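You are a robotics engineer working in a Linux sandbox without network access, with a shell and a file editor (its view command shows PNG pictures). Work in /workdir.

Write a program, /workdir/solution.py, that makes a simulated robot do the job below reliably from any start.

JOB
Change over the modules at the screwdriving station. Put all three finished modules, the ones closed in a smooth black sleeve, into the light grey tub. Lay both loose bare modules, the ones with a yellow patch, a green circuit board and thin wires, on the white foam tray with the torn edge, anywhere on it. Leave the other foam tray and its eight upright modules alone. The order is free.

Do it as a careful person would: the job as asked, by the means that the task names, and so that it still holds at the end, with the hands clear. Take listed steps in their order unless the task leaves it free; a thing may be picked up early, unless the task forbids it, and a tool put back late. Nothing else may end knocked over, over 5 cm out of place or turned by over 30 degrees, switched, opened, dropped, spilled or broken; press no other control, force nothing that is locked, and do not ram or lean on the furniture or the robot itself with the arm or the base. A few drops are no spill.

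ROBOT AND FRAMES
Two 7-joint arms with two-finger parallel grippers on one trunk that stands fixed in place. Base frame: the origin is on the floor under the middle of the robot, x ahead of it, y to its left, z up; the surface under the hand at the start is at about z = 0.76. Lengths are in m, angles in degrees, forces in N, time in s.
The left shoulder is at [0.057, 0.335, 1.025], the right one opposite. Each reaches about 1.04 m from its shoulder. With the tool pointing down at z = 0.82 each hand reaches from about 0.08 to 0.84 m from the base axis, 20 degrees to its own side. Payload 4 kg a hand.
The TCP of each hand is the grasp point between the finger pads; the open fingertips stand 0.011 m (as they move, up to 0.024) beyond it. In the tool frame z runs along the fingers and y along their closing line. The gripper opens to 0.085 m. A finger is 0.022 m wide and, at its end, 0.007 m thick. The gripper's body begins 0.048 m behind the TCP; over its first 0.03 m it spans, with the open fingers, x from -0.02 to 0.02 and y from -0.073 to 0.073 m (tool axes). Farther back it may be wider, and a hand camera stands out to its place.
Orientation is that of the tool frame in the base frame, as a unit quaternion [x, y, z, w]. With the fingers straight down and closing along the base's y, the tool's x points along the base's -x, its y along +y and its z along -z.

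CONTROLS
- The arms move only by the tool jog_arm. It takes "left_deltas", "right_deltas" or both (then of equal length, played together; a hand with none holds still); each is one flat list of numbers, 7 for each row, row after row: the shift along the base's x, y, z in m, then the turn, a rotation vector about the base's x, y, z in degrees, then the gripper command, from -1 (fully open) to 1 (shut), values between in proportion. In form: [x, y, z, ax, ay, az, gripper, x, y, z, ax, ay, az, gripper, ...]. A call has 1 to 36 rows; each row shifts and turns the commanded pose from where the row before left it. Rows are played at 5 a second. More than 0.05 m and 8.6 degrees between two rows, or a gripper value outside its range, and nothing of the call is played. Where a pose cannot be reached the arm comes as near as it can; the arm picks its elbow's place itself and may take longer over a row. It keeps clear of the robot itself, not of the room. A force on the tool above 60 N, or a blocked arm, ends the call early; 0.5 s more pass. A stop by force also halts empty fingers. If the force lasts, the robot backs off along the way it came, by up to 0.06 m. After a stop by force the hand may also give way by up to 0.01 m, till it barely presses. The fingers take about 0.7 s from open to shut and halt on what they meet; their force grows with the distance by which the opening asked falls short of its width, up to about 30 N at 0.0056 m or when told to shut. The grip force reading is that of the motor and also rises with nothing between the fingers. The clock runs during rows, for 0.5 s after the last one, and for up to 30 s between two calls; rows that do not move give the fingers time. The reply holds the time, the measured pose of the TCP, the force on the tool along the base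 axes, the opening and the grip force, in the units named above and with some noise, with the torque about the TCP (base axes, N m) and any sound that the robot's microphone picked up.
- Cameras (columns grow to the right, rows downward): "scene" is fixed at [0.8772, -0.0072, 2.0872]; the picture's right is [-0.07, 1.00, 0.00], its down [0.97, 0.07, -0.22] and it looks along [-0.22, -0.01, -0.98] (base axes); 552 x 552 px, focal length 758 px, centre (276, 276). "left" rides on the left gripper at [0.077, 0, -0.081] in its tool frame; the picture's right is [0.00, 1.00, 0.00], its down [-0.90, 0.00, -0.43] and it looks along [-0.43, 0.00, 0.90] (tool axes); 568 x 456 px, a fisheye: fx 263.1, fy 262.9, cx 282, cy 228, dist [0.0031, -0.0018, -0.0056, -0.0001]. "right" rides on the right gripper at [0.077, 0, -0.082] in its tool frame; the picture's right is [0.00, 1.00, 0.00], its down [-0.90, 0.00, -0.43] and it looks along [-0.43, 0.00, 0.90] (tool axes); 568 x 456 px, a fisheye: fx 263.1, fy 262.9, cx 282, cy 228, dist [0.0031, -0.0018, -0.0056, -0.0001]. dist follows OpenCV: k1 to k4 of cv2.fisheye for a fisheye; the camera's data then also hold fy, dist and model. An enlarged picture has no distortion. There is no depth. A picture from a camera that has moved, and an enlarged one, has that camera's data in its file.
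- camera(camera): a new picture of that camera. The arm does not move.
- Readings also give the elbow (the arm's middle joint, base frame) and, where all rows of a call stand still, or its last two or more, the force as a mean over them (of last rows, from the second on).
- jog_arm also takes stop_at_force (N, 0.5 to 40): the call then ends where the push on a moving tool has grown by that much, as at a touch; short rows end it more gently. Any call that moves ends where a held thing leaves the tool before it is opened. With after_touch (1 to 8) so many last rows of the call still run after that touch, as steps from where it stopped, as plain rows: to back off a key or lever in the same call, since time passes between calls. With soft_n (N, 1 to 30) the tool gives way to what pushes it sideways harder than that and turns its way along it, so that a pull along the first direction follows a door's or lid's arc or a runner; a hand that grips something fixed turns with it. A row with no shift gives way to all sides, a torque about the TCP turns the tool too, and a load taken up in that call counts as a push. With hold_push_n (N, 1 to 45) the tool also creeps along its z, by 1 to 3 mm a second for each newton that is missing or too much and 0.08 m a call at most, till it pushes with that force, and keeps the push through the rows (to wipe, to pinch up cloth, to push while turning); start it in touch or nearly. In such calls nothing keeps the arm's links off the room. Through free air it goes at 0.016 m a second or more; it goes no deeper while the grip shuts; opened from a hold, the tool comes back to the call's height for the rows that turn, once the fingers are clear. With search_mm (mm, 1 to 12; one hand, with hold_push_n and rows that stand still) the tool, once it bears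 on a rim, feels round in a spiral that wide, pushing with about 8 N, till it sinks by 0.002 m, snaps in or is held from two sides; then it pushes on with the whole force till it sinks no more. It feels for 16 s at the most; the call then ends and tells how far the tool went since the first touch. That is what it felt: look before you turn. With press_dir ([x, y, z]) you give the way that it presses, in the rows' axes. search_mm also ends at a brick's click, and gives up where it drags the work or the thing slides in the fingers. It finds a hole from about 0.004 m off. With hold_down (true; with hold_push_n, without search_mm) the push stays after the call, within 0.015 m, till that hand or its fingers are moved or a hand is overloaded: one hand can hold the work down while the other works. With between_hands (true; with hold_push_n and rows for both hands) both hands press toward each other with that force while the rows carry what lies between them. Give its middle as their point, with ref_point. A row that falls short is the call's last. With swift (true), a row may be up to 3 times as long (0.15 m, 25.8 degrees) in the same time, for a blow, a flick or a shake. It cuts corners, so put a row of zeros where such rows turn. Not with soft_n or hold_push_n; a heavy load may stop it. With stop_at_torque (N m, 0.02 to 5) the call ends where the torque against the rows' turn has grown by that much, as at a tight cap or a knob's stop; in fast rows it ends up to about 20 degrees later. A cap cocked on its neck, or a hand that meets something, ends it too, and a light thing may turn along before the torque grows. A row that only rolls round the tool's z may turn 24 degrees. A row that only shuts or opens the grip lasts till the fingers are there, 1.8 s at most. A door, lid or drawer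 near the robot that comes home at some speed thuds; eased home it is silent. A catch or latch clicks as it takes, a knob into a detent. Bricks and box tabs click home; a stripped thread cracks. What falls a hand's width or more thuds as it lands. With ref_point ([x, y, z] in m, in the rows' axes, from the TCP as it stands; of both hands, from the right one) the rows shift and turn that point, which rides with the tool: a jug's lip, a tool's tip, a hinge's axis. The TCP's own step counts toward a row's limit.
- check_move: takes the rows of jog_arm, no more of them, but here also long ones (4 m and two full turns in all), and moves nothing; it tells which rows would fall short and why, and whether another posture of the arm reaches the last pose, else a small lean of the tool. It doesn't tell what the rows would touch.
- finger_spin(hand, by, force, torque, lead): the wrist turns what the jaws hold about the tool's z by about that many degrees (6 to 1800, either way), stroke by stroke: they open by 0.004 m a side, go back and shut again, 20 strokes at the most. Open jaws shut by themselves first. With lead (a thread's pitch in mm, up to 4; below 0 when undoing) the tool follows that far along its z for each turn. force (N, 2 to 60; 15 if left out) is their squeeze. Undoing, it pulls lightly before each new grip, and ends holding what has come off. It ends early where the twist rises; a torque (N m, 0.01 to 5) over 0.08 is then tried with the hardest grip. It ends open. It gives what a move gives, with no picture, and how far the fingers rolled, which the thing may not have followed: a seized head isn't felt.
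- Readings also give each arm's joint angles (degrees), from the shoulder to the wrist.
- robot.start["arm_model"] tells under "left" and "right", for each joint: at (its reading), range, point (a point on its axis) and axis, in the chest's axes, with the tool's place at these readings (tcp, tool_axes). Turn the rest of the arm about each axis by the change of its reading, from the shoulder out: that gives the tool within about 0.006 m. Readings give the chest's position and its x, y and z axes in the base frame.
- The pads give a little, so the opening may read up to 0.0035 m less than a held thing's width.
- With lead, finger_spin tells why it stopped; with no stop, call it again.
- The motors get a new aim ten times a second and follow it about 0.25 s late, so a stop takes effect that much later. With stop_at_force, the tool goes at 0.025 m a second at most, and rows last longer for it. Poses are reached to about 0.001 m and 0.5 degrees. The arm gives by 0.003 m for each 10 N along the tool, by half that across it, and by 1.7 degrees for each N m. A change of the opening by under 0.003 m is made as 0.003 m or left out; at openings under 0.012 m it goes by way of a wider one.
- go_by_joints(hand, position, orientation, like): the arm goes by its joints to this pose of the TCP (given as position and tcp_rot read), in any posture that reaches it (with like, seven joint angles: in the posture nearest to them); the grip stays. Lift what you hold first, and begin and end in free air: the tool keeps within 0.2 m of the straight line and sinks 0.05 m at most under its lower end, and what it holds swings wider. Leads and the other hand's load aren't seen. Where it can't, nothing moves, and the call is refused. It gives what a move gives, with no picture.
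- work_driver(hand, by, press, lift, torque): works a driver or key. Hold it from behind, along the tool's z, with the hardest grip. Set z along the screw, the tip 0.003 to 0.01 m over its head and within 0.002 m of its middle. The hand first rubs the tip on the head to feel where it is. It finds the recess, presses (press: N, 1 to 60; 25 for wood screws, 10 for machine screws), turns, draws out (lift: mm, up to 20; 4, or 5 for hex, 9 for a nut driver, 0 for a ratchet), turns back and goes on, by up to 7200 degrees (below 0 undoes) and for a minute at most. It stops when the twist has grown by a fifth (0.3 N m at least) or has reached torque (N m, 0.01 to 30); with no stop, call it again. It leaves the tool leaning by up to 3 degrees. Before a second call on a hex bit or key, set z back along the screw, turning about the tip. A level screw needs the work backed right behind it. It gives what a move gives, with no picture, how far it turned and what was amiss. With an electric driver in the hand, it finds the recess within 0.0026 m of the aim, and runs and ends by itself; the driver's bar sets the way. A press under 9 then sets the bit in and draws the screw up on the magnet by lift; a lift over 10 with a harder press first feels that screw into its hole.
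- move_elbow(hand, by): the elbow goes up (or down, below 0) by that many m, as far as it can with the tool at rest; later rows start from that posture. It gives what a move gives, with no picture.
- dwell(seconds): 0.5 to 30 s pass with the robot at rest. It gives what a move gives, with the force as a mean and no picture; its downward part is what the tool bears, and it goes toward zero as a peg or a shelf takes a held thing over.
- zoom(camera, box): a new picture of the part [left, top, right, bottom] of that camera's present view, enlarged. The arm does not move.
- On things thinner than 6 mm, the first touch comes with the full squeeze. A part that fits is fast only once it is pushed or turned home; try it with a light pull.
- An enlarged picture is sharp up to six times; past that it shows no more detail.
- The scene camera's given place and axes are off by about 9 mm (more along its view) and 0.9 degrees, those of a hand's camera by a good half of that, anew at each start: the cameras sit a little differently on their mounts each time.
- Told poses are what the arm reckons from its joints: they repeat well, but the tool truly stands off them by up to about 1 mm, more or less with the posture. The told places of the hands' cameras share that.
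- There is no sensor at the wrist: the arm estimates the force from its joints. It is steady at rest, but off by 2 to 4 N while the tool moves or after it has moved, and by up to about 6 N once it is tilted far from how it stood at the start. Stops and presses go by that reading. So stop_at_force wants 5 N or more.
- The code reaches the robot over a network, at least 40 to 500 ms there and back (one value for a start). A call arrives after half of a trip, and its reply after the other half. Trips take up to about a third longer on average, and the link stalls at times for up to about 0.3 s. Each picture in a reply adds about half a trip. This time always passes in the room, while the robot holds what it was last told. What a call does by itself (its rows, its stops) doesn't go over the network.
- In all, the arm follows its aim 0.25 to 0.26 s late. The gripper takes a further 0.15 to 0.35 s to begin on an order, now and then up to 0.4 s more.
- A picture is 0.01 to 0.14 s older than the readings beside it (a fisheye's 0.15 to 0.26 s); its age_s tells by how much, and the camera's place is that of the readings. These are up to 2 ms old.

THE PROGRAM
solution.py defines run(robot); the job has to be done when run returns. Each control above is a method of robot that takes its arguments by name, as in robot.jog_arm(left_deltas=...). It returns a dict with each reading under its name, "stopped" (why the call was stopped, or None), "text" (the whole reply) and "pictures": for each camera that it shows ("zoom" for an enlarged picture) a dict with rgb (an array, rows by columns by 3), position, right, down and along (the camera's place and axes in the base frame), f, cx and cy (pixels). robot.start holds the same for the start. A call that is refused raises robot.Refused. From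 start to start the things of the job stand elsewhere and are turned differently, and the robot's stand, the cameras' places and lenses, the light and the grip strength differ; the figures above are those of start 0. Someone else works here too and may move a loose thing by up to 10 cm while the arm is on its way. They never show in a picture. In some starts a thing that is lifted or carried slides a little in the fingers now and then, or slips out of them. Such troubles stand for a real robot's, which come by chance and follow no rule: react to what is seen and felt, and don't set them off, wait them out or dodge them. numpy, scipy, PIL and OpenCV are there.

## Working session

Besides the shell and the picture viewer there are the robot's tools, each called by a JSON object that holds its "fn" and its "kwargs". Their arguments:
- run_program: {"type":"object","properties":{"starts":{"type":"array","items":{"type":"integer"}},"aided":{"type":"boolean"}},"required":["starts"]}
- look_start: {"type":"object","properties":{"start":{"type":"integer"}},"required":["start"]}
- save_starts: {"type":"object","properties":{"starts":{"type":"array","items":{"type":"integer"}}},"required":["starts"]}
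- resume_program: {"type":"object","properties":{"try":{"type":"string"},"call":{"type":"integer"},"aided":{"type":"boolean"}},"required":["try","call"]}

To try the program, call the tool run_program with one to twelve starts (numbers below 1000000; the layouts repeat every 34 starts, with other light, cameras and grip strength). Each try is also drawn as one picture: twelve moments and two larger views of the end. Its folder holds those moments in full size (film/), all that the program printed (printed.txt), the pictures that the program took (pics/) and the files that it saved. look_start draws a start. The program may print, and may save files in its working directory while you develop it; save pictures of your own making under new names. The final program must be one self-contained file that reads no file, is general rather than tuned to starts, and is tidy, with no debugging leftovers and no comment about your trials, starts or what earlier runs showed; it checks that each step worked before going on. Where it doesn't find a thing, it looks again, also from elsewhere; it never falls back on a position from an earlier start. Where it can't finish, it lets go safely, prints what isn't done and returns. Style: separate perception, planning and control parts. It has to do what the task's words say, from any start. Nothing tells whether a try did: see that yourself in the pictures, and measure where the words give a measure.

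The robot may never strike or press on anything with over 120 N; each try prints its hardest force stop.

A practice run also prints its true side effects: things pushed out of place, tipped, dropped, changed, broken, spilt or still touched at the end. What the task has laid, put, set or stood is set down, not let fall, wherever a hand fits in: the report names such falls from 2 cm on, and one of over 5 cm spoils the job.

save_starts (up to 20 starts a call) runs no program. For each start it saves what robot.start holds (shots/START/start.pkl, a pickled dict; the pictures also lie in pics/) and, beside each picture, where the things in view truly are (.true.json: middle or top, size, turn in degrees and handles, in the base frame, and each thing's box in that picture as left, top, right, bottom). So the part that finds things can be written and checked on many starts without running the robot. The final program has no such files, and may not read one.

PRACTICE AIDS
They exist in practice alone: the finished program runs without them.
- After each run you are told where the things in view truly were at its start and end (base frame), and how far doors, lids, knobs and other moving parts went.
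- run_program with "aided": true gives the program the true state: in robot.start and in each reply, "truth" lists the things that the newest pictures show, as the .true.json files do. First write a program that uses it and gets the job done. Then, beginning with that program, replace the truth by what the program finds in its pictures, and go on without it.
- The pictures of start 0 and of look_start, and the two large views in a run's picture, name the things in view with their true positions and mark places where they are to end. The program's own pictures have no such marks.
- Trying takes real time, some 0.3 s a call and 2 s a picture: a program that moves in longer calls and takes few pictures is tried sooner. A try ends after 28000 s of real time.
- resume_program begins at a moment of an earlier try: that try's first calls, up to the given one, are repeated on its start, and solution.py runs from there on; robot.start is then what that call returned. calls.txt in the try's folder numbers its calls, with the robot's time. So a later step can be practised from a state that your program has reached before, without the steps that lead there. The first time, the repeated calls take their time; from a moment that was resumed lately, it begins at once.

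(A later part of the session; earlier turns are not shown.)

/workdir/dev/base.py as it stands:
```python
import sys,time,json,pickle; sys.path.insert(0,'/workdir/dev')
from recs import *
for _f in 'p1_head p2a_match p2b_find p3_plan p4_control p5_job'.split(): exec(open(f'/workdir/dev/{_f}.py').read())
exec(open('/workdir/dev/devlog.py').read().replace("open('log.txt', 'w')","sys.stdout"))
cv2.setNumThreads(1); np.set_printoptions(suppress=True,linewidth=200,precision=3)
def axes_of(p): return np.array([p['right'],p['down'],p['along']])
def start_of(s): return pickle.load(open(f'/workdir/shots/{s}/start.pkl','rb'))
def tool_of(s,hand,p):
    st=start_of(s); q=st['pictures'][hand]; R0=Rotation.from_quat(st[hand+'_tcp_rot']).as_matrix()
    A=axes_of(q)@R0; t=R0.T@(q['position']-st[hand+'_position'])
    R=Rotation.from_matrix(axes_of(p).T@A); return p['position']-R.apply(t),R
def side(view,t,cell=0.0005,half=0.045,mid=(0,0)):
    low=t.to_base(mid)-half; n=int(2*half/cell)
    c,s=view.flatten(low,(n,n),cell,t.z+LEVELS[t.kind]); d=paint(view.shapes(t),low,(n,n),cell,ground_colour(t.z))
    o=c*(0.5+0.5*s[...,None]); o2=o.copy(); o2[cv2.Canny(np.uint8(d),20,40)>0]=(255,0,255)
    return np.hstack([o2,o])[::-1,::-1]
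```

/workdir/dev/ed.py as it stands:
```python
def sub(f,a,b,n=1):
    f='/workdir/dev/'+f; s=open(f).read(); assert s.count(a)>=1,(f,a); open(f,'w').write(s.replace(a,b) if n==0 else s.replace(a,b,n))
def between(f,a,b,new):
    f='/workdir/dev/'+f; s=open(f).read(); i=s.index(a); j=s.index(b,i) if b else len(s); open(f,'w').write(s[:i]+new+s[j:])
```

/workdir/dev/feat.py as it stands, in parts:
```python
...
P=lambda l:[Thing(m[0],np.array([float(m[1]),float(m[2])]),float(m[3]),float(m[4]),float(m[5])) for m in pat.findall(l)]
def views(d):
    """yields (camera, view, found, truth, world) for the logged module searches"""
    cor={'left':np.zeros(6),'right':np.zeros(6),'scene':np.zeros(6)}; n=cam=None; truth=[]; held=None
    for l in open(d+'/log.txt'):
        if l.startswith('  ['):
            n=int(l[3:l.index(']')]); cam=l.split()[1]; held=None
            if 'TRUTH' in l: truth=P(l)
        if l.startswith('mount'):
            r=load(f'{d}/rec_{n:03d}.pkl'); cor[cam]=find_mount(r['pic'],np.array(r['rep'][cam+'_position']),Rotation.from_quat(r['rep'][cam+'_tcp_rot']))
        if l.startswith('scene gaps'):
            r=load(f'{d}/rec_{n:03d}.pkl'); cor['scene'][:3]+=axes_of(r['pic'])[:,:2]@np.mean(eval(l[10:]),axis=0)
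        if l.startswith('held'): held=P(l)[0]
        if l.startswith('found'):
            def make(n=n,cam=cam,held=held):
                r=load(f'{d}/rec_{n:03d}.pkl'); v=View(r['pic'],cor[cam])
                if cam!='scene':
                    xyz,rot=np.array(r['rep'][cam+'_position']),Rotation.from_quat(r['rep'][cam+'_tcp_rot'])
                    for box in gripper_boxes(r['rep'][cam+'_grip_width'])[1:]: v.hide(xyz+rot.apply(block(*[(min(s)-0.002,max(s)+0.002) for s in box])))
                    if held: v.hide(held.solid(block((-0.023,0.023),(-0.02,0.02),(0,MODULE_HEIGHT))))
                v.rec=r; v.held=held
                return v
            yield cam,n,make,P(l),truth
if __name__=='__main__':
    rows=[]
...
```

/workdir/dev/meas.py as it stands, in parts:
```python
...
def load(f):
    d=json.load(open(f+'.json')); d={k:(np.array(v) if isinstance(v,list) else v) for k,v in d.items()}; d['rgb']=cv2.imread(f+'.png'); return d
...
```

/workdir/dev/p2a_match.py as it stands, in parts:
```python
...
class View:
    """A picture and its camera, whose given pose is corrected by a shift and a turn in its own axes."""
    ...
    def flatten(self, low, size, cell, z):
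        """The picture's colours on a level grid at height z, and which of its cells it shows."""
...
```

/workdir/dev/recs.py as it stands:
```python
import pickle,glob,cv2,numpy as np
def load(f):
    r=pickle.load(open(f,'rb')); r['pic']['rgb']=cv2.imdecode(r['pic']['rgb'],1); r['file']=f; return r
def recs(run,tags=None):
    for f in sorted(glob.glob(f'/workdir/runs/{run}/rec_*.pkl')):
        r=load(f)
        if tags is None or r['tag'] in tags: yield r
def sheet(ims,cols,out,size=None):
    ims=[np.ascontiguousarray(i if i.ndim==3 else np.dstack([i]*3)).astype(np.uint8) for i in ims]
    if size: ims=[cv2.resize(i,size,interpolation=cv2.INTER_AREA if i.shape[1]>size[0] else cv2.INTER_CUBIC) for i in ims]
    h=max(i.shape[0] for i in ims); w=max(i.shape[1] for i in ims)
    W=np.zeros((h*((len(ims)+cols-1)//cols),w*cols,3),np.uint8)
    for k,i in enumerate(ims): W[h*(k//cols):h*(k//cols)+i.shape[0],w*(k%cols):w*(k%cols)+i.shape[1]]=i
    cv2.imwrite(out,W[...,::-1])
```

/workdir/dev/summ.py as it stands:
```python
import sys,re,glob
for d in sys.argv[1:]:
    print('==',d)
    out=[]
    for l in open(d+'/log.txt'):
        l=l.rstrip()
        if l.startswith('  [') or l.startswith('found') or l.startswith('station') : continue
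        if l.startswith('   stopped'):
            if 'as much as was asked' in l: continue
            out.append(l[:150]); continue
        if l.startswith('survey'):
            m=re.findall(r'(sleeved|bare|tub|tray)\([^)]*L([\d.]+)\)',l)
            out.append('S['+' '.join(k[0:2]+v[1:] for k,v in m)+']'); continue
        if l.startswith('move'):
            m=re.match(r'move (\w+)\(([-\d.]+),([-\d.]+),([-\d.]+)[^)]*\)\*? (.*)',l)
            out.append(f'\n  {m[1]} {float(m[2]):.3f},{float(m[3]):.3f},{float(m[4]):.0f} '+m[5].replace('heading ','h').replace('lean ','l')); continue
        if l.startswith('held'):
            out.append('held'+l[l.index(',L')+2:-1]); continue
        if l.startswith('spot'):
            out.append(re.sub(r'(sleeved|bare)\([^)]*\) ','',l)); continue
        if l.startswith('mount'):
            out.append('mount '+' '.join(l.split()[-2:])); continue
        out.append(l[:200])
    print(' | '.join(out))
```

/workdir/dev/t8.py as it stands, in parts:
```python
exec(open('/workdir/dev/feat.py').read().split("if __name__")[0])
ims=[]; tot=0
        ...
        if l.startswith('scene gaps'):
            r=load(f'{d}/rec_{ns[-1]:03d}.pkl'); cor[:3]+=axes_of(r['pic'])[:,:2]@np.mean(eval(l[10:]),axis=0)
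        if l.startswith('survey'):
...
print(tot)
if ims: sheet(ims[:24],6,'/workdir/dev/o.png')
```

{"fn": "run_program", "kwargs": {"starts": [35,36,38,39,41,42], "aided": true}}

```text
start 35: the program ran to its end; ended at 475 s after 144 calls; force stops 0; side effects: none; picture: runs/013_start35/film.png
truly, at the start (base frame, m): finished module middle [0.773, -0.255, 0.783], turned -95.0 degrees; pass tub middle [0.765, 0.008, 0.777], turned -95.0 degrees; finished module middle [0.841, -0.216, 0.783], turned -95.0 degrees; sleeved module middle [0.645, -0.098, 0.769], turned -48.0 degrees; electronics module middle [0.465, 0.044, 0.769], turned 102.0 degrees; torn foam tray top [0.79, -0.222, 0.774], turned -98.0 degrees; electronics module middle [0.539, -0.057, 0.769], turned -1.0 degrees; screwdriver trigger middle [0.577, -0.429, 0.803], turned to -0.0 degrees (shut 0.0, open 3.0); screwdriver direction switch middle [0.525, -0.461, 0.8], slid to -0.004 (shut -0.004, open 0.004); clear screw tube middle [0.639, -0.43, 0.823]; auto-feed screwdriver middle [0.622, -0.382, 0.782], turned -145.0 degrees; separator door middle [0.755, -0.42, 0.974], turned to 0.0 degrees (shut 0.0, open 110.0); tape strip middle [0.703, -0.06, 0.76], turned -95.0 degrees; torn foam tray middle [0.784, -0.222, 0.767], turned -98.0 degrees; screwdriver hose bundle middle [0.645, -0.547, 0.767]
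truly, at the end (base frame, m): finished module middle [0.739, -0.013, 0.791], turned -95.0 degrees; pass tub middle [0.765, 0.008, 0.777], turned -95.0 degrees; finished module middle [0.741, -0.012, 0.773], turned -96.0 degrees; sleeved module middle [0.75, 0.033, 0.773], turned -6.0 degrees; electronics module middle [0.781, -0.252, 0.783], turned -9.0 degrees; torn foam tray top [0.79, -0.222, 0.774], turned -98.0 degrees; electronics module middle [0.793, -0.191, 0.781], turned -9.0 degrees; screwdriver direction switch middle [0.525, -0.461, 0.8], slid to -0.004 (shut -0.004, open 0.004); screwdriver trigger middle [0.577, -0.429, 0.803], turned to -0.0 degrees (shut 0.0, open 3.0); clear screw tube middle [0.639, -0.43, 0.823]; auto-feed screwdriver middle [0.622, -0.382, 0.782], turned -145.0 degrees; screwdriver hose bundle middle [0.645, -0.547, 0.767]; module holder middle [0.728, 0.513, 0.775], turned -92.0 degrees
truly, parts that move: screwdriver trigger turns from 0 (shut) to 3 (open) degrees: -0 at the start, -0 to -0 on the way, -0 at the end; screwdriver direction switch slides from -4 (shut) to 4 (open) mm: -4 at the start, -4 to -4 on the way, -4 at the end; separator door turns from 0 (shut) to 110 (open) degrees: 0 at the start, 0 to 0 on the way, 0 at the end; manual feed button slides from 0 (shut) to 2 (open) mm: -0 at the start, -0 to -0 on the way, -0 at the end; change bit button slides from 0 (shut) to 2 (open) mm: -0 at the start, -0 to -0 on the way, -0 at the end
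The sleeved module slipped out of the left hand; looking for it.
The sleeved module slipped out of the left hand; looking for it.
The sleeved module slipped out of the right hand; looking for it.
The sleeved module slipped out of the right hand; looking for it.
Not done: 1 sleeved module(s) not seen in the tub
cpu 199

start 36: the program ran to its end; ended at 541 s after 163 calls; force stops 0; side effects: electronics module was let fall 3 cm into its place; picture: runs/013_start36/film.png
truly, at the start (base frame, m): finished module middle [0.775, -0.133, 0.783], turned -91.0 degrees; pass tub middle [0.75, 0.128, 0.777], turned -91.0 degrees; finished module middle [0.84, -0.09, 0.783], turned -91.0 degrees; sleeved module middle [0.491, -0.066, 0.769], turned 154.0 degrees; electronics module middle [0.491, 0.099, 0.769], turned 77.0 degrees; torn foam tray top [0.789, -0.1, 0.774], turned -95.0 degrees; electronics module middle [0.593, 0.048, 0.769], turned -176.0 degrees; screwdriver direction switch middle [0.54, -0.355, 0.8], slid to -0.004 (shut -0.004, open 0.004); screwdriver trigger middle [0.59, -0.32, 0.803], turned to -0.0 degrees (shut 0.0, open 3.0); vibration dial middle [0.757, -0.367, 1.068], turned to -0.0 degrees (shut -110.0, open 110.0); clear screw tube middle [0.651, -0.316, 0.823]; separator door middle [0.767, -0.3, 0.974], turned to 0.0 degrees (shut 0.0, open 110.0); tape strip middle [0.692, 0.057, 0.76], turned -92.0 degrees; auto-feed screwdriver middle [0.632, -0.269, 0.782], turned -141.0 degrees
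truly, at the end (base frame, m): finished module middle [0.731, 0.105, 0.773], turned -93.0 degrees; pass tub middle [0.75, 0.128, 0.777], turned -91.0 degrees; finished module middle [0.771, 0.105, 0.773], turned -92.0 degrees; sleeved module middle [0.747, 0.162, 0.773], turned -169.0 degrees; electronics module middle [0.798, -0.071, 0.783], turned -6.0 degrees; torn foam tray top [0.79, -0.1, 0.774], turned -95.0 degrees; electronics module middle [0.724, -0.122, 0.783], turned -176.0 degrees; screwdriver direction switch middle [0.54, -0.355, 0.8], slid to -0.004 (shut -0.004, open 0.004); screwdriver trigger middle [0.59, -0.32, 0.803], turned to -0.0 degrees (shut 0.0, open 3.0); clear screw tube middle [0.651, -0.316, 0.823]; auto-feed screwdriver middle [0.632, -0.269, 0.782], turned -141.0 degrees; screwdriver hose bundle middle [0.664, -0.433, 0.767]; separator door middle [0.767, -0.3, 0.974], turned to 0.0 degrees (shut 0.0, open 110.0); module holder middle [0.681, 0.63, 0.775], turned -88.0 degrees
truly, parts that move: screwdriver direction switch slides from -4 (shut) to 4 (open) mm: -4 at the start, -4 to -4 on the way, -4 at the end; screwdriver trigger turns from 0 (shut) to 3 (open) degrees: -0 at the start, -0 to -0 on the way, -0 at the end; vibration dial turns from -110 (shut) to 110 (open) degrees: -0 at the start, -0 to -0 on the way, -0 at the end; separator door turns from 0 (shut) to 110 (open) degrees: 0 at the start, 0 to 0 on the way, 0 at the end; manual feed button slides from 0 (shut) to 2 (open) mm: -0 at the start, -0 to -0 on the way, -0 at the end; change bit button slides from 0 (shut) to 2 (open) mm: -0 at the start, -0 to -0 on the way, -0 at the end
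The sleeved module slipped out of the left hand; looking for it.
The sleeved module slipped out of the right hand; looking for it.
The bare module slipped out of the right hand; looking for it.
The bare module slipped out of the right hand; looking for it.
The bare module slipped out of the right hand; looking for it.
Not done: 1 sleeved module(s) not seen in the tub; 1 bare module(s) not seen on the tray
cpu 214

start 38: the program ran to its end; ended at 706 s after 237 calls; force stops 0; side effects: none; picture: runs/013_start38/film.png
truly, at the start (base frame, m): finished module middle [0.814, -0.198, 0.783], turned -90.0 degrees; pass tub middle [0.784, 0.063, 0.777], turned -90.0 degrees; finished module middle [0.878, -0.154, 0.783], turned -90.0 degrees; sleeved module middle [0.666, -0.109, 0.769], turned 148.0 degrees; electronics module middle [0.503, 0.039, 0.769], turned 114.0 degrees; torn foam tray top [0.828, -0.164, 0.774], turned -94.0 degrees; electronics module middle [0.561, -0.101, 0.769], turned -165.0 degrees; screwdriver direction switch middle [0.583, -0.425, 0.8], slid to -0.004 (shut -0.004, open 0.004); screwdriver trigger middle [0.633, -0.389, 0.803], turned to -0.0 degrees (shut 0.0, open 3.0); clear screw tube middle [0.694, -0.384, 0.823]; auto-feed screwdriver middle [0.674, -0.337, 0.782], turned -140.0 degrees; vibration dial middle [0.801, -0.432, 1.068], turned to -0.0 degrees (shut -110.0, open 110.0); separator door middle [0.809, -0.365, 0.974], turned to 0.0 degrees (shut 0.0, open 110.0); screwdriver hose bundle middle [0.71, -0.5, 0.767]; tape strip middle [0.727, -0.01, 0.76], turned -91.0 degrees; screw feeder middle [0.906, -0.478, 0.91], turned -173.0 degrees
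truly, at the end (base frame, m): finished module middle [0.765, 0.041, 0.773], turned -92.0 degrees; pass tub middle [0.786, 0.063, 0.777], turned -93.0 degrees; finished module middle [0.806, 0.039, 0.773], turned -93.0 degrees; sleeved module middle [0.785, 0.102, 0.773], turned 174.0 degrees; electronics module middle [0.826, -0.133, 0.781], turned -3.0 degrees; torn foam tray top [0.828, -0.164, 0.774], turned -94.0 degrees; electronics module middle [0.825, -0.196, 0.783], turned 178.0 degrees; screwdriver direction switch middle [0.583, -0.425, 0.8], slid to -0.004 (shut -0.004, open 0.004); screwdriver trigger middle [0.633, -0.389, 0.803], turned to -0.0 degrees (shut 0.0, open 3.0); auto-feed screwdriver middle [0.674, -0.337, 0.782], turned -140.0 degrees; clear screw tube middle [0.694, -0.384, 0.823]; screwdriver hose bundle middle [0.71, -0.5, 0.767]; vibration dial middle [0.801, -0.432, 1.068], turned to -0.0 degrees (shut -110.0, open 110.0)
truly, parts that move: screwdriver direction switch slides from -4 (shut) to 4 (open) mm: -4 at the start, -4 to -4 on the way, -4 at the end; screwdriver trigger turns from 0 (shut) to 3 (open) degrees: -0 at the start, -0 to -0 on the way, -0 at the end; vibration dial turns from -110 (shut) to 110 (open) degrees: -0 at the start, -0 to -0 on the way, -0 at the end; separator door turns from 0 (shut) to 110 (open) degrees: 0 at the start, 0 to 0 on the way, 0 at the end; manual feed button slides from 0 (shut) to 2 (open) mm: -0 at the start, -0 to -0 on the way, -0 at the end; change bit button slides from 0 (shut) to 2 (open) mm: -0 at the start, -0 to -0 on the way, -0 at the end
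The sleeved module slipped out of the left hand; looking for it.
The sleeved module slipped out of the right hand; looking for it.
The sleeved module slipped out of the left hand; looking for it.
The sleeved module slipped out of the left hand; looking for it.
The sleeved module slipped out of the left hand; looking for it.
Done: three modules in the tub, two on the tray.
cpu 267

start 39: the program ran to its end; ended at 585 s after 203 calls; force stops 0; side effects: none; picture: runs/013_start39/film.png
truly, at the start (base frame, m): finished module middle [0.82, -0.284, 0.783], turned -95.0 degrees; pass tub middle [0.812, -0.022, 0.777], turned -95.0 degrees; finished module middle [0.888, -0.246, 0.783], turned -95.0 degrees; sleeved module middle [0.712, -0.172, 0.769], turned -7.0 degrees; electronics module middle [0.713, 0.128, 0.769], turned -2.0 degrees; torn foam tray top [0.837, -0.252, 0.774], turned -99.0 degrees; electronics module middle [0.719, -0.022, 0.769], turned 89.0 degrees; screwdriver direction switch middle [0.571, -0.49, 0.8], slid to -0.004 (shut -0.004, open 0.004); screwdriver trigger middle [0.623, -0.458, 0.803], turned to -0.0 degrees (shut 0.0, open 3.0); clear screw tube middle [0.684, -0.459, 0.823]; auto-feed screwdriver middle [0.668, -0.411, 0.782], turned -145.0 degrees; separator door middle [0.801, -0.45, 0.974], turned to 0.0 degrees (shut 0.0, open 110.0); tape strip middle [0.75, -0.089, 0.76], turned -96.0 degrees; vibration dial middle [0.787, -0.516, 1.068], turned to -0.0 degrees (shut -110.0, open 110.0)
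truly, at the end (base frame, m): finished module middle [0.828, -0.045, 0.773], turned -96.0 degrees; pass tub middle [0.813, -0.018, 0.777], turned -96.0 degrees; finished module middle [0.787, -0.042, 0.773], turned -97.0 degrees; sleeved module middle [0.803, 0.004, 0.773], turned -1.0 degrees; electronics module middle [0.839, -0.221, 0.781], turned -8.0 degrees; torn foam tray top [0.838, -0.252, 0.774], turned -98.0 degrees; electronics module middle [0.832, -0.283, 0.783], turned -8.0 degrees; screwdriver direction switch middle [0.571, -0.49, 0.8], slid to -0.004 (shut -0.004, open 0.004); screwdriver trigger middle [0.623, -0.458, 0.803], turned to -0.0 degrees (shut 0.0, open 3.0); auto-feed screwdriver middle [0.668, -0.411, 0.782], turned -145.0 degrees; clear screw tube middle [0.684, -0.459, 0.823]; screwdriver hose bundle middle [0.69, -0.576, 0.767]
truly, parts that move: screwdriver direction switch slides from -4 (shut) to 4 (open) mm: -4 at the start, -4 to -4 on the way, -4 at the end; screwdriver trigger turns from 0 (shut) to 3 (open) degrees: -0 at the start, -0 to -0 on the way, -0 at the end; separator door turns from 0 (shut) to 110 (open) degrees: 0 at the start, 0 to 0 on the way, 0 at the end; vibration dial turns from -110 (shut) to 110 (open) degrees: -0 at the start, -0 to -0 on the way, -0 at the end; manual feed button slides from 0 (shut) to 2 (open) mm: -0 at the start, -0 to -0 on the way, -0 at the end; change bit button slides from 0 (shut) to 2 (open) mm: -0 at the start, -0 to -0 on the way, -0 at the end
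The sleeved module slipped out of the left hand; looking for it.
The sleeved module slipped out of the right hand; looking for it.
The sleeved module slipped out of the right hand; looking for it.
The bare module slipped out of the right hand; looking for it.
The bare module slipped out of the right hand; looking for it.
Done: three modules in the tub, two on the tray.
cpu 258

start 41: the program ran to its end; ended at 382 s after 136 calls; force stops 0; side effects: electronics module was let fall 3 cm into its place; picture: runs/013_start41/film.png
truly, at the start (base frame, m): finished module middle [0.804, -0.208, 0.783], turned -92.0 degrees; pass tub middle [0.781, 0.054, 0.777], turned -92.0 degrees; finished module middle [0.87, -0.166, 0.783], turned -92.0 degrees; sleeved module middle [0.495, -0.121, 0.769], turned -97.0 degrees; electronics module middle [0.671, 0.185, 0.769], turned 45.0 degrees; torn foam tray top [0.819, -0.174, 0.774], turned -95.0 degrees; electronics module middle [0.552, -0.037, 0.769], turned 87.0 degrees; tape strip middle [0.723, -0.017, 0.76], turned -92.0 degrees; screwdriver direction switch middle [0.568, -0.428, 0.8], slid to -0.004 (shut -0.004, open 0.004)
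truly, at the end (base frame, m): finished module middle [0.765, 0.005, 0.8], turned -55.0 degrees; pass tub middle [0.781, 0.054, 0.777], turned -92.0 degrees; finished module middle [0.76, 0.031, 0.773], turned -91.0 degrees; sleeved module middle [0.785, 0.092, 0.773], turned -4.0 degrees; electronics module middle [0.834, -0.14, 0.783], turned -20.0 degrees; torn foam tray top [0.819, -0.174, 0.774], turned -95.0 degrees; electronics module middle [0.815, -0.206, 0.783], turned -6.0 degrees; screwdriver direction switch middle [0.568, -0.428, 0.8], slid to -0.004 (shut -0.004, open 0.004); screwdriver trigger middle [0.618, -0.393, 0.803], turned to -0.0 degrees (shut 0.0, open 3.0); auto-feed screwdriver middle [0.66, -0.343, 0.782], turned -142.0 degrees; clear screw tube middle [0.679, -0.39, 0.823]; screwdriver hose bundle middle [0.692, -0.507, 0.767]; feeder power switch middle [0.757, -0.512, 1.075], turned to 24.0 degrees (shut -24.0, open 24.0); vibration dial middle [0.785, -0.442, 1.068], turned to -0.0 degrees (shut -110.0, open 110.0); separator door middle [0.795, -0.374, 0.974], turned to 0.0 degrees (shut 0.0, open 110.0); module holder middle [0.715, 0.556, 0.775], turned -89.0 degrees
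truly, parts that move: screwdriver direction switch slides from -4 (shut) to 4 (open) mm: -4 at the start, -4 to -4 on the way, -4 at the end; screwdriver trigger turns from 0 (shut) to 3 (open) degrees: -0 at the start, -0 to -0 on the way, -0 at the end; feeder power switch turns from -24 (shut) to 24 (open) degrees: 24 at the start, 24 to 24 on the way, 24 at the end; vibration dial turns from -110 (shut) to 110 (open) degrees: -0 at the start, -0 to -0 on the way, -0 at the end; separator door turns from 0 (shut) to 110 (open) degrees: 0 at the start, 0 to 0 on the way, 0 at the end; manual feed button slides from 0 (shut) to 2 (open) mm: -0 at the start, -0 to -0 on the way, -0 at the end; change bit button slides from 0 (shut) to 2 (open) mm: -0 at the start, -0 to -0 on the way, -0 at the end
The sleeved module slipped out of the right hand; looking for it.
The sleeved module slipped out of the left hand; looking for it.
The sleeved module slipped out of the right hand; looking for it.
The bare module slipped out of the right hand; looking for it.
Done: three modules in the tub, two on the tray.
cpu 159

start 42: the program ran to its end; ended at 664 s after 217 calls; force stops 0; side effects: module tipped; picture: runs/013_start42/film.png
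truly, at the start (base frame, m): finished module middle [0.767, -0.119, 0.783], turned -88.0 degrees; pass tub middle [0.726, 0.141, 0.777], turned -88.0 degrees; finished module middle [0.83, -0.072, 0.783], turned -88.0 degrees; sleeved module middle [0.634, -0.019, 0.769], turned -117.0 degrees; electronics module middle [0.433, 0.181, 0.769], turned -161.0 degrees; torn foam tray top [0.78, -0.084, 0.774], turned -91.0 degrees; electronics module middle [0.615, 0.134, 0.769], turned 41.0 degrees; screwdriver trigger middle [0.595, -0.316, 0.803], turned to -0.0 degrees (shut 0.0, open 3.0); vibration dial middle [0.764, -0.353, 1.068], turned to -0.0 degrees (shut -110.0, open 110.0); screwdriver direction switch middle [0.547, -0.354, 0.8], slid to -0.004 (shut -0.004, open 0.004); separator door middle [0.77, -0.285, 0.974], turned to 0.0 degrees (shut 0.0, open 110.0); clear screw tube middle [0.655, -0.309, 0.823]; feeder power switch middle [0.741, -0.425, 1.075], turned to 24.0 degrees (shut -24.0, open 24.0); auto-feed screwdriver middle [0.633, -0.264, 0.782], turned -138.0 degrees; screwdriver hose bundle middle [0.676, -0.424, 0.767]; screw feeder middle [0.872, -0.394, 0.91], turned -171.0 degrees
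truly, at the end (base frame, m): finished module middle [0.709, 0.117, 0.773], turned -86.0 degrees; pass tub middle [0.726, 0.141, 0.777], turned -88.0 degrees; finished module middle [0.748, 0.118, 0.773], turned -87.0 degrees; sleeved module middle [0.726, 0.18, 0.773], turned 179.0 degrees; electronics module middle [0.777, -0.115, 0.783], turned -2.0 degrees; torn foam tray top [0.782, -0.084, 0.774], turned -92.0 degrees; electronics module middle [0.781, -0.054, 0.781], turned -1.0 degrees; screwdriver direction switch middle [0.547, -0.354, 0.8], slid to -0.004 (shut -0.004, open 0.004); screwdriver trigger middle [0.595, -0.316, 0.803], turned to -0.0 degrees (shut 0.0, open 3.0); clear screw tube middle [0.655, -0.309, 0.823]; auto-feed screwdriver middle [0.633, -0.264, 0.782], turned -138.0 degrees; feeder power switch middle [0.741, -0.425, 1.075], turned to 24.0 degrees (shut -24.0, open 24.0); screwdriver hose bundle middle [0.676, -0.424, 0.767]; module holder middle [0.626, 0.637, 0.775], turned -85.0 degrees; vibration dial middle [0.764, -0.353, 1.068], turned to -0.0 degrees (shut -110.0, open 110.0); separator door middle [0.77, -0.285, 0.974], turned to 0.0 degrees (shut 0.0, open 110.0)
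truly, parts that move: screwdriver trigger turns from 0 (shut) to 3 (open) degrees: -0 at the start, -0 to -0 on the way, -0 at the end; vibration dial turns from -110 (shut) to 110 (open) degrees: -0 at the start, -0 to -0 on the way, -0 at the end; screwdriver direction switch slides from -4 (shut) to 4 (open) mm: -4 at the start, -4 to -4 on the way, -4 at the end; separator door turns from 0 (shut) to 110 (open) degrees: 0 at the start, 0 to 0 on the way, 0 at the end; feeder power switch turns from -24 (shut) to 24 (open) degrees: 24 at the start, 24 to 24 on the way, 24 at the end; manual feed button slides from 0 (shut) to 2 (open) mm: -0 at the start, -0 to -0 on the way, -0 at the end; change bit button slides from 0 (shut) to 2 (open) mm: -0 at the start, -0 to -0 on the way, -0 at the end
The bare module slipped out of the right hand; looking for it.
The bare module slipped out of the right hand; looking for it.
Not done: 1 sleeved module(s) not seen in the tub; 1 bare module(s) not seen on the tray
cpu 271
```

```bash
cd /workdir && sed -i 's/^DROP = .*/DROP = 0.0/' dev/devlog.py; python - <<'E'
exec(open('/workdir/dev/ed.py').read())
sub('summ.py',"        if l.startswith('survey'):","        if l.startswith('lumps []') or l.startswith('mount') or l.startswith('scene gaps'): continue\n        if l.startswith('survey') or l.startswith('search'):")
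sub('summ.py',"out.append('S['+","out.append(l[:2].upper()+'['+")
sub('summ.py',"for k,v in m)","for k,v in m if k in('sleeved','bare'))")
E
python dev/summ.py runs/013_start{35,36,41,42} | cut -c1-520
```

```text
== runs/013_start35
SU[sl.61 sl.51 sl.41 ba.47 ba.46] | 
  sleeved 0.642,-0.095,-47 left l24 h-47 layout 0.2 t 39.2 | grip 0.0353 0.0354 |    stopped: stopped in row 4 (left hand): the held thing left the tool; the commanded pose is now the measured one t 83.4 | DROPPED sleeved | SU[sl.63 sl.51 sl.41 ba.47 ba.46] | 
  sleeved 0.647,-0.089,-47 left l24 h-47 layout 0.2 t 94.2 | grip 0.0353 0.0354 | held0.46 | spot layout 0.197 slid 0.0017 | DROPPED sleeved | SU[sl.62 sl.51 sl.41 ba.47 ba.46] | 
  sleeved 0.839,-0.215,85 right l30 h-5 layout 1.4 t 149.6 | grip 0.0391 0.039 | held0.49 | spot layout 0.2195 slid 0.0008 | DROPPED sleeved | SU[sl.64 sl.51 sl.50 ba.47 ba.46] | 
  sleeved 0.771,-0.253,86 right l30 h-4 layout 2.2 t 206.4 | grip 0.0387 0.039 | DROPPED sleeved | SU[sl.40 sl.24 ba.47 ba.46] | 
  bare 0.517,-0.055,-1 right l24 h-1 tray 0.3 t 256.8 | grip 0.0353 0.0354 | held0.60 | spot tray 0.0702 slid 0.0004 | touch -0.0004 True | SU[sl.40 sl.24 ba.46 ba.35] | 
  bare 0.470,0.026,101 right l21 h101 tray 0.8 t 317.4 | grip 0.0353 0.0354 | held0.64 | spot tray 0.0382 slid 0.0001 | touch -0.0012 False | SU[sl.40 sl.24 ba.34 ba.28] | SE[sl.62 sl.59 ba.29 ba.28] | SE[sl.64 sl.40 ba.29 ba.28] | SE[sl.47 sl.24 ba.35 ba.33] | SE[sl.47 sl.24 ba.35 ba.33] | SE[sl.47 sl.24 ba.35 ba.33]
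== runs/013_start36
SU[sl.74 sl.44 sl.32 ba.47 ba.43] | 
  sleeved 0.497,-0.067,154 left l24 h-26 layout 0.2 t 40.8 | grip 0.0353 0.0354 | held0.56 | spot layout 0.1722 slid -0.0012 | DROPPED sleeved | SU[sl.59 sl.44 sl.32 ba.47 ba.43] | 
  sleeved 0.838,-0.085,-91 right l36 h-1 layout 1.7 t 102.0 | grip 0.0389 0.039 | held0.48 | spot layout 0.2786 slid 0.0008 | touch 0.001 True | SU[sl.61 sl.48 sl.44 ba.47 ba.43] | 
  sleeved 0.774,-0.128,-92 right l30 h-2 layout 1.7 t 164.6 | grip 0.0393 0.039 | held0.57 | spot layout 0.3382 slid 0.0004 | DROPPED sleeved | SU[sl.60 sl.47 sl.40 ba.47 ba.43] | 
  bare 0.616,0.049,-176 right l24 h4 tray 0.2 t 221.9 | grip 0.0353 0.0354 | DROPPED bare | SU[sl.60 sl.48 sl.40 ba.47] | 
  bare 0.490,0.079,76 right l24 h76 tray 0.3 t 272.2 | grip 0.0353 0.0354 | DROPPED bare | SU[sl.60 sl.48 sl.40 ba.37] | 
  bare 0.675,-0.030,2 right l24 h2 tray 0.2 t 325.6 | grip 0.0353 0.0354 | held0.59 | spot tray 0.1166 slid -0.0007 | DROPPED bare | SU[sl.60 sl.48 sl.40 ba.43] | 
  bare 0.728,-0.063,-5 right l24 h-5 tray 0.2 t 384.1 | grip 0.0353 0.0354 | held0.54 | spot tray 0.1947 slid 0.0002 | touch 0.0001 True | SU[sl.60 sl.48 sl.40 ba.47] | SE[sl.55 sl.53 sl.44 ba.33] | SE[sl.62 sl.46 sl.42 ba.31] | SE[sl.62 sl.46 sl.42 ba.35] | SE[sl.62 sl.42 ba.35] | SE[sl.62 sl.42 ba.35]
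== runs/013_start41
SU[sl.73 sl.46 sl.35 ba.41 ba.31] | 
  sleeved 0.492,-0.123,-96 left l24 h-96 layout 0.6 t 38.5 | grip 0.0352 0.0354 | held0.52 | spot layout 0.197 slid 0.0005 | touch 0.0009 True | SU[sl.49 sl.47 sl.35 ba.41 ba.31] | 
  sleeved 0.872,-0.167,90 right l30 h0 layout 1.4 t 107.5 | grip 0.0393 0.039 | held0.52 | spot layout 0.24 slid 0.0004 | DROPPED sleeved | SU[sl.66 sl.49 sl.46 ba.41 ba.31] | 
  sleeved 0.788,0.036,-92 left l30 h-2 layout 3.4 t 160.7 | grip 0.04 0.039 | held0.56 | spot layout 0.1436 slid -0.0011 | DROPPED sleeved | SU[sl.58 sl.48 sl.46 ba.41 ba.31] | 
  sleeved 0.806,-0.207,-91 right l30 h-1 layout 1.6 t 211.7 | grip 0.0393 0.039 | DROPPED sleeved | SU[sl.49 sl.32 ba.40 ba.31] | 
  bare 0.652,0.171,44 right l24 h45 tray 0.1 t 260.0 | grip 0.0352 0.0354 | held0.55 | spot tray 3.9807 slid 0.0003 | touch -0.0006 False | lumps [([0.767, 0.004], -90)] | SU[sl.50 sl.25 ba.41 ba.32 sl.00] | 
  bare 0.548,-0.063,87 right l21 h87 tray 0.8 t 318.2 | grip 0.0352 0.0354 | held0.59 | spot tray 0.0814 slid 0.0009 | DROPPED bare | lumps [([0.767, 0.004], -90)] | SU[sl.50 sl.25 ba.32 ba.31 sl.00]
== runs/013_start42
SU[sl.72 sl.59 sl.50 ba.50 ba.43] | 
  sleeved 0.635,-0.017,-117 right l33 h63 layout 1.0 t 38.4 | SU[sl.75 sl.59 sl.49 ba.50 ba.43] | 
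  sleeved 0.594,-0.062,-117 right l33 h63 layout 1.1 t 71.7 | grip 0.0353 0.0354 | held0.60 | spot layout 0.5634 slid -0.0003 | touch 0.0014 True | SU[sl.64 sl.59 sl.49 ba.49 ba.43] | 
  sleeved 0.831,-0.069,-87 right l30 h3 layout 1.5 t 137.8 | grip 0.0395 0.039 | held0.53 | spot layout 0.3101 slid 0.0012 | touch 0.001 True | SU[sl.63 sl.60 sl.59 ba.49 ba.43] | 
  sleeved 0.768,-0.117,-87 right l30 h3 layout 1.8 t 195.9 | grip 0.0395 0.039 | held0.53 | spot layout 0.3775 slid -0.0003 | touch 0.0012 False | SU[sl.64 sl.61 sl.61 ba.50 ba.43] | 
  bare 0.596,0.119,41 right l24 h41 tray 0.1 t 253.5 | grip 0.035 0.0354 | held0.62 | spot tray 0.0931 slid -0.0003 | touch 0.0006 True | SU[sl.64 sl.61 sl.61 ba.43 ba.34] | 
  bare 0.448,0.188,-161 right l24 h19 tray 0.3 t 311.1 | grip 0.0353 0.0354 | DROPPED bare | lumps [([0.756, -0.1], 143)] | SU[sl.65 sl.62 sl.61 ba.29 ba.00] | 
  bare 0.756,-0.100,143 left l-21 h-37 righting 3.4 t 362.1 | grip 0.0346 0.0354 | SU[sl.65 sl.63 sl.61 ba.33 ba.27] | 
  bare 0.545,0.023,-1 right l21 h-1 tray 0.4 t 409.9 | grip 0.0353 0.0354 | held0.29 | spot tray 0.1054 slid 0.0 | DROPPED bare | lumps [([0.758, -0.121], 173)] | SU[sl.64 sl.62 sl.62 ba.31 ba.00] | 
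  bare 0.758,-0.121,172 right l-21 h23 righting 3.6 t 463.4 | grip 0.0395 0.0354 | SU[sl.64 sl.63 sl.61 ba.35 ba.32] | 
  bare 0.552,0.023,89 right l21 h89 tray 0.7 t 515.5 | grip 0.035 0.0354 | held0.29 | spot tray 0.1053 slid 0.0 | touch 0.0001 True | SU[sl.64 sl.62 sl.61 ba.30] | SE[sl.55 sl.46 sl.43 ba.40] | SE[sl.63 sl.54 sl.53 ba.35] | SE[sl.63 sl.54 sl.53 ba.40] | SE[sl.54 sl.49 ba.40] | SE[sl.54 sl.49 ba.40]
```

```bash
cd /workdir && cat > dev/ends.py <<'E'
"""sheet of the tub and tray as the last survey saw them"""
exec(open('/workdir/dev/feat.py').read().split("if __name__")[0])
ims=[]
for d in sys.argv[1:]:
    d,_,k=d.partition(':'); cor=np.zeros(6); ns=[]; S=[]
    for l in open(d+'/log.txt'):
        if l.startswith('  ['): ns.append(int(l[3:l.index(']')]))
        if l.startswith('scene gaps'):
            r=load(f'{d}/rec_{ns[-1]:03d}.pkl'); cor[:3]+=axes_of(r['pic'])[:,:2]@np.mean(eval(l[10:]),axis=0)
        if l.startswith('survey'): S.append((ns[-5:],P(l)))
    n,th=S[int(k or -1)]; V=[View(load(f'{d}/rec_{i:03d}.pkl')['pic'],cor) for i in n[1:]]
    for t in th[-2:]:
        c,s=max((v.flatten(t.xy-0.1,(250,250),0.0008,0.78) for v in V),key=lambda o:o[1].sum())
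        for m in th[:-2]:
            p=((m.xy-t.xy+0.1)/0.0008).astype(int); cv2.circle(c,(int(p[1]),int(p[0])),3,(255,0,255) if m.kind=='bare' else (0,255,255),-1)
        cv2.putText(c,d[-7:],(2,12),0,0.45,(255,255,0)) if c.dtype==np.uint8 else None
        ims.append(c)
sheet(ims,4,'/workdir/dev/o.png')
E
python dev/ends.py runs/013_start{35,36,41,42}
```

```text
(no output)
```

View /workdir/dev/o.png

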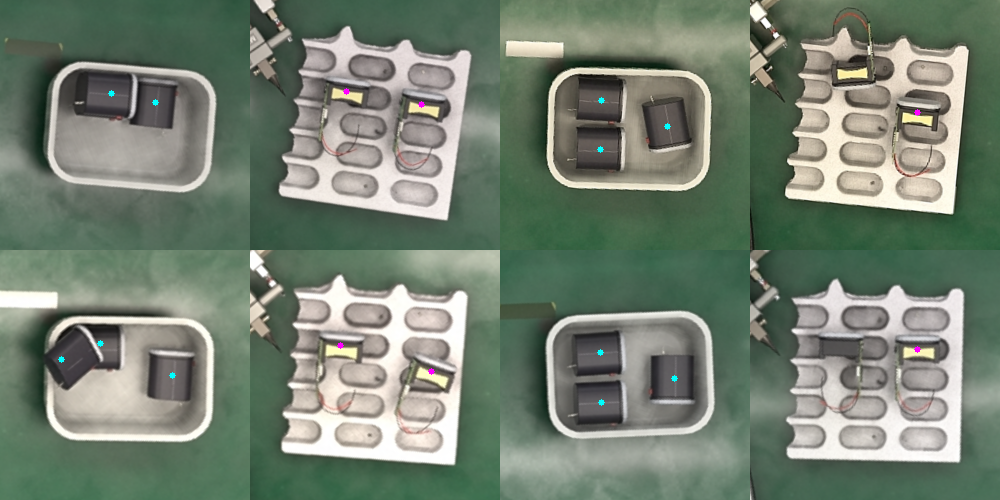

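View /workdir/runs/013_start42/film.png

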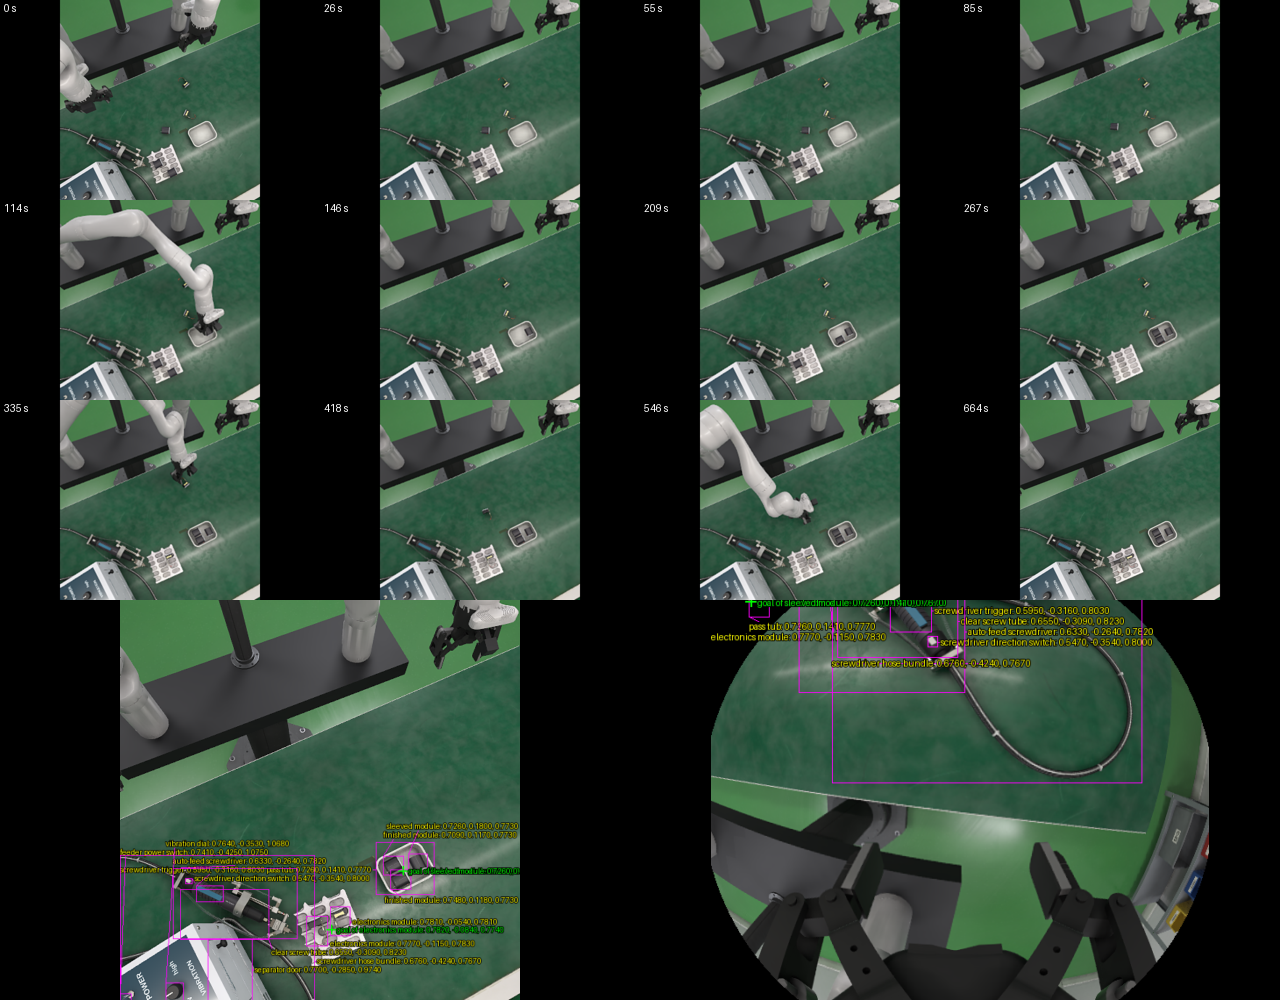

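```bash
cd /workdir && ls runs/013_start42 | grep -v rec_; python - <<'E'
import sys; sys.path.insert(0,'dev')
from recs import *
import collections
names=collections.OrderedDict()
last={}
for run in ['013_start42','013_start35','013_start36']:
  for r in recs(run):
    t=r['truth']; t=t['things'] if isinstance(t,dict) else t
    for x in t or []:
        names.setdefault(x['name'],x)
    if run=='013_start42':
        e=[(x['centre'],x['yaw'],x.get('tilt')) for x in t if x['name']=='electronics module']
        if len(e)==2 and e!=last: print(r['file'][-7:],e); last=e
for k,v in names.items(): print(k,{a:b for a,b in v.items() if a in('centre','top','size','id')})
E
```

```text
calls.txt
film
film.png
log.txt
pics
printed.txt
solution.py
000.pkl [([0.433, 0.181, 0.769], -161.0, 0), ([0.615, 0.134, 0.769], 41.0, 0)]
038.pkl [([0.433, 0.181, 0.769], -161.0, 0), ([0.718, -0.055, 0.814], -1.0, 0)]
039.pkl [([0.433, 0.181, 0.769], -161.0, 0), ([0.779, -0.054, 0.783], -1.0, 0)]
045.pkl [([0.762, -0.099, 0.801], -1.0, 112), ([0.779, -0.054, 0.783], -1.0, 0)]
050.pkl [([0.566, 0.024, 0.769], -3.0, 180), ([0.781, -0.054, 0.781], -1.0, 8)]
056.pkl [([0.719, -0.113, 0.814], -1.0, 179), ([0.781, -0.054, 0.781], -1.0, 8)]
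057.pkl [([0.777, -0.116, 0.783], -1.0, 180), ([0.781, -0.054, 0.781], -1.0, 8)]
062.pkl [([0.553, 0.045, 0.769], 90.0, 180), ([0.781, -0.054, 0.781], -1.0, 8)]
068.pkl [([0.718, -0.114, 0.815], -2.0, 180), ([0.781, -0.054, 0.781], -1.0, 8)]
069.pkl [([0.777, -0.115, 0.783], -2.0, 180), ([0.781, -0.054, 0.781], -1.0, 8)]
finished module {'centre': [0.767, -0.119, 0.783], 'size': [0.047, 0.035, 0.018]}
pass tub {'centre': [0.726, 0.141, 0.777], 'size': [0.125, 0.092, 0.034]}
sleeved module {'centre': [0.634, -0.019, 0.769], 'size': [0.047, 0.035, 0.018]}
electronics module {'centre': [0.433, 0.181, 0.769], 'size': [0.062, 0.035, 0.018]}
torn foam tray {'top': [0.78, -0.084, 0.774], 'size': [0.1, 0.11]}
tape strip {'centre': [0.673, 0.066, 0.76], 'size': [0.047, 0.012, 0.0]}
screwdriver direction switch {'centre': [0.547, -0.354, 0.8]}
separator door {'centre': [0.77, -0.285, 0.974]}
screwdriver trigger {'centre': [0.595, -0.316, 0.803]}
auto-feed screwdriver {'centre': [0.633, -0.264, 0.782], 'size': [0.33, 0.088, 0.044]}
clear screw tube {'centre': [0.655, -0.309, 0.823]}
feeder power switch {'centre': [0.741, -0.425, 1.075]}
screwdriver hose bundle {'centre': [0.676, -0.424, 0.767]}
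vibration dial {'centre': [0.764, -0.353, 1.068]}
manual feed button {'centre': [0.888, -0.264, 0.818]}
module holder {'centre': [0.626, 0.637, 0.775], 'size': [0.09, 0.06, 0.03]}
change bit button {'centre': [0.886, -0.264, 0.792]}
reject tub {'centre': [0.85, 0.528, 0.777], 'size': [0.125, 0.092, 0.034]}
cable tie offcut {'centre': [0.99, -0.189, 0.761], 'size': [0.021, 0.003, 0.001]}
screw feeder {'centre': [0.842, -0.541, 0.91], 'size': [0.355, 0.249, 0.3]}
```

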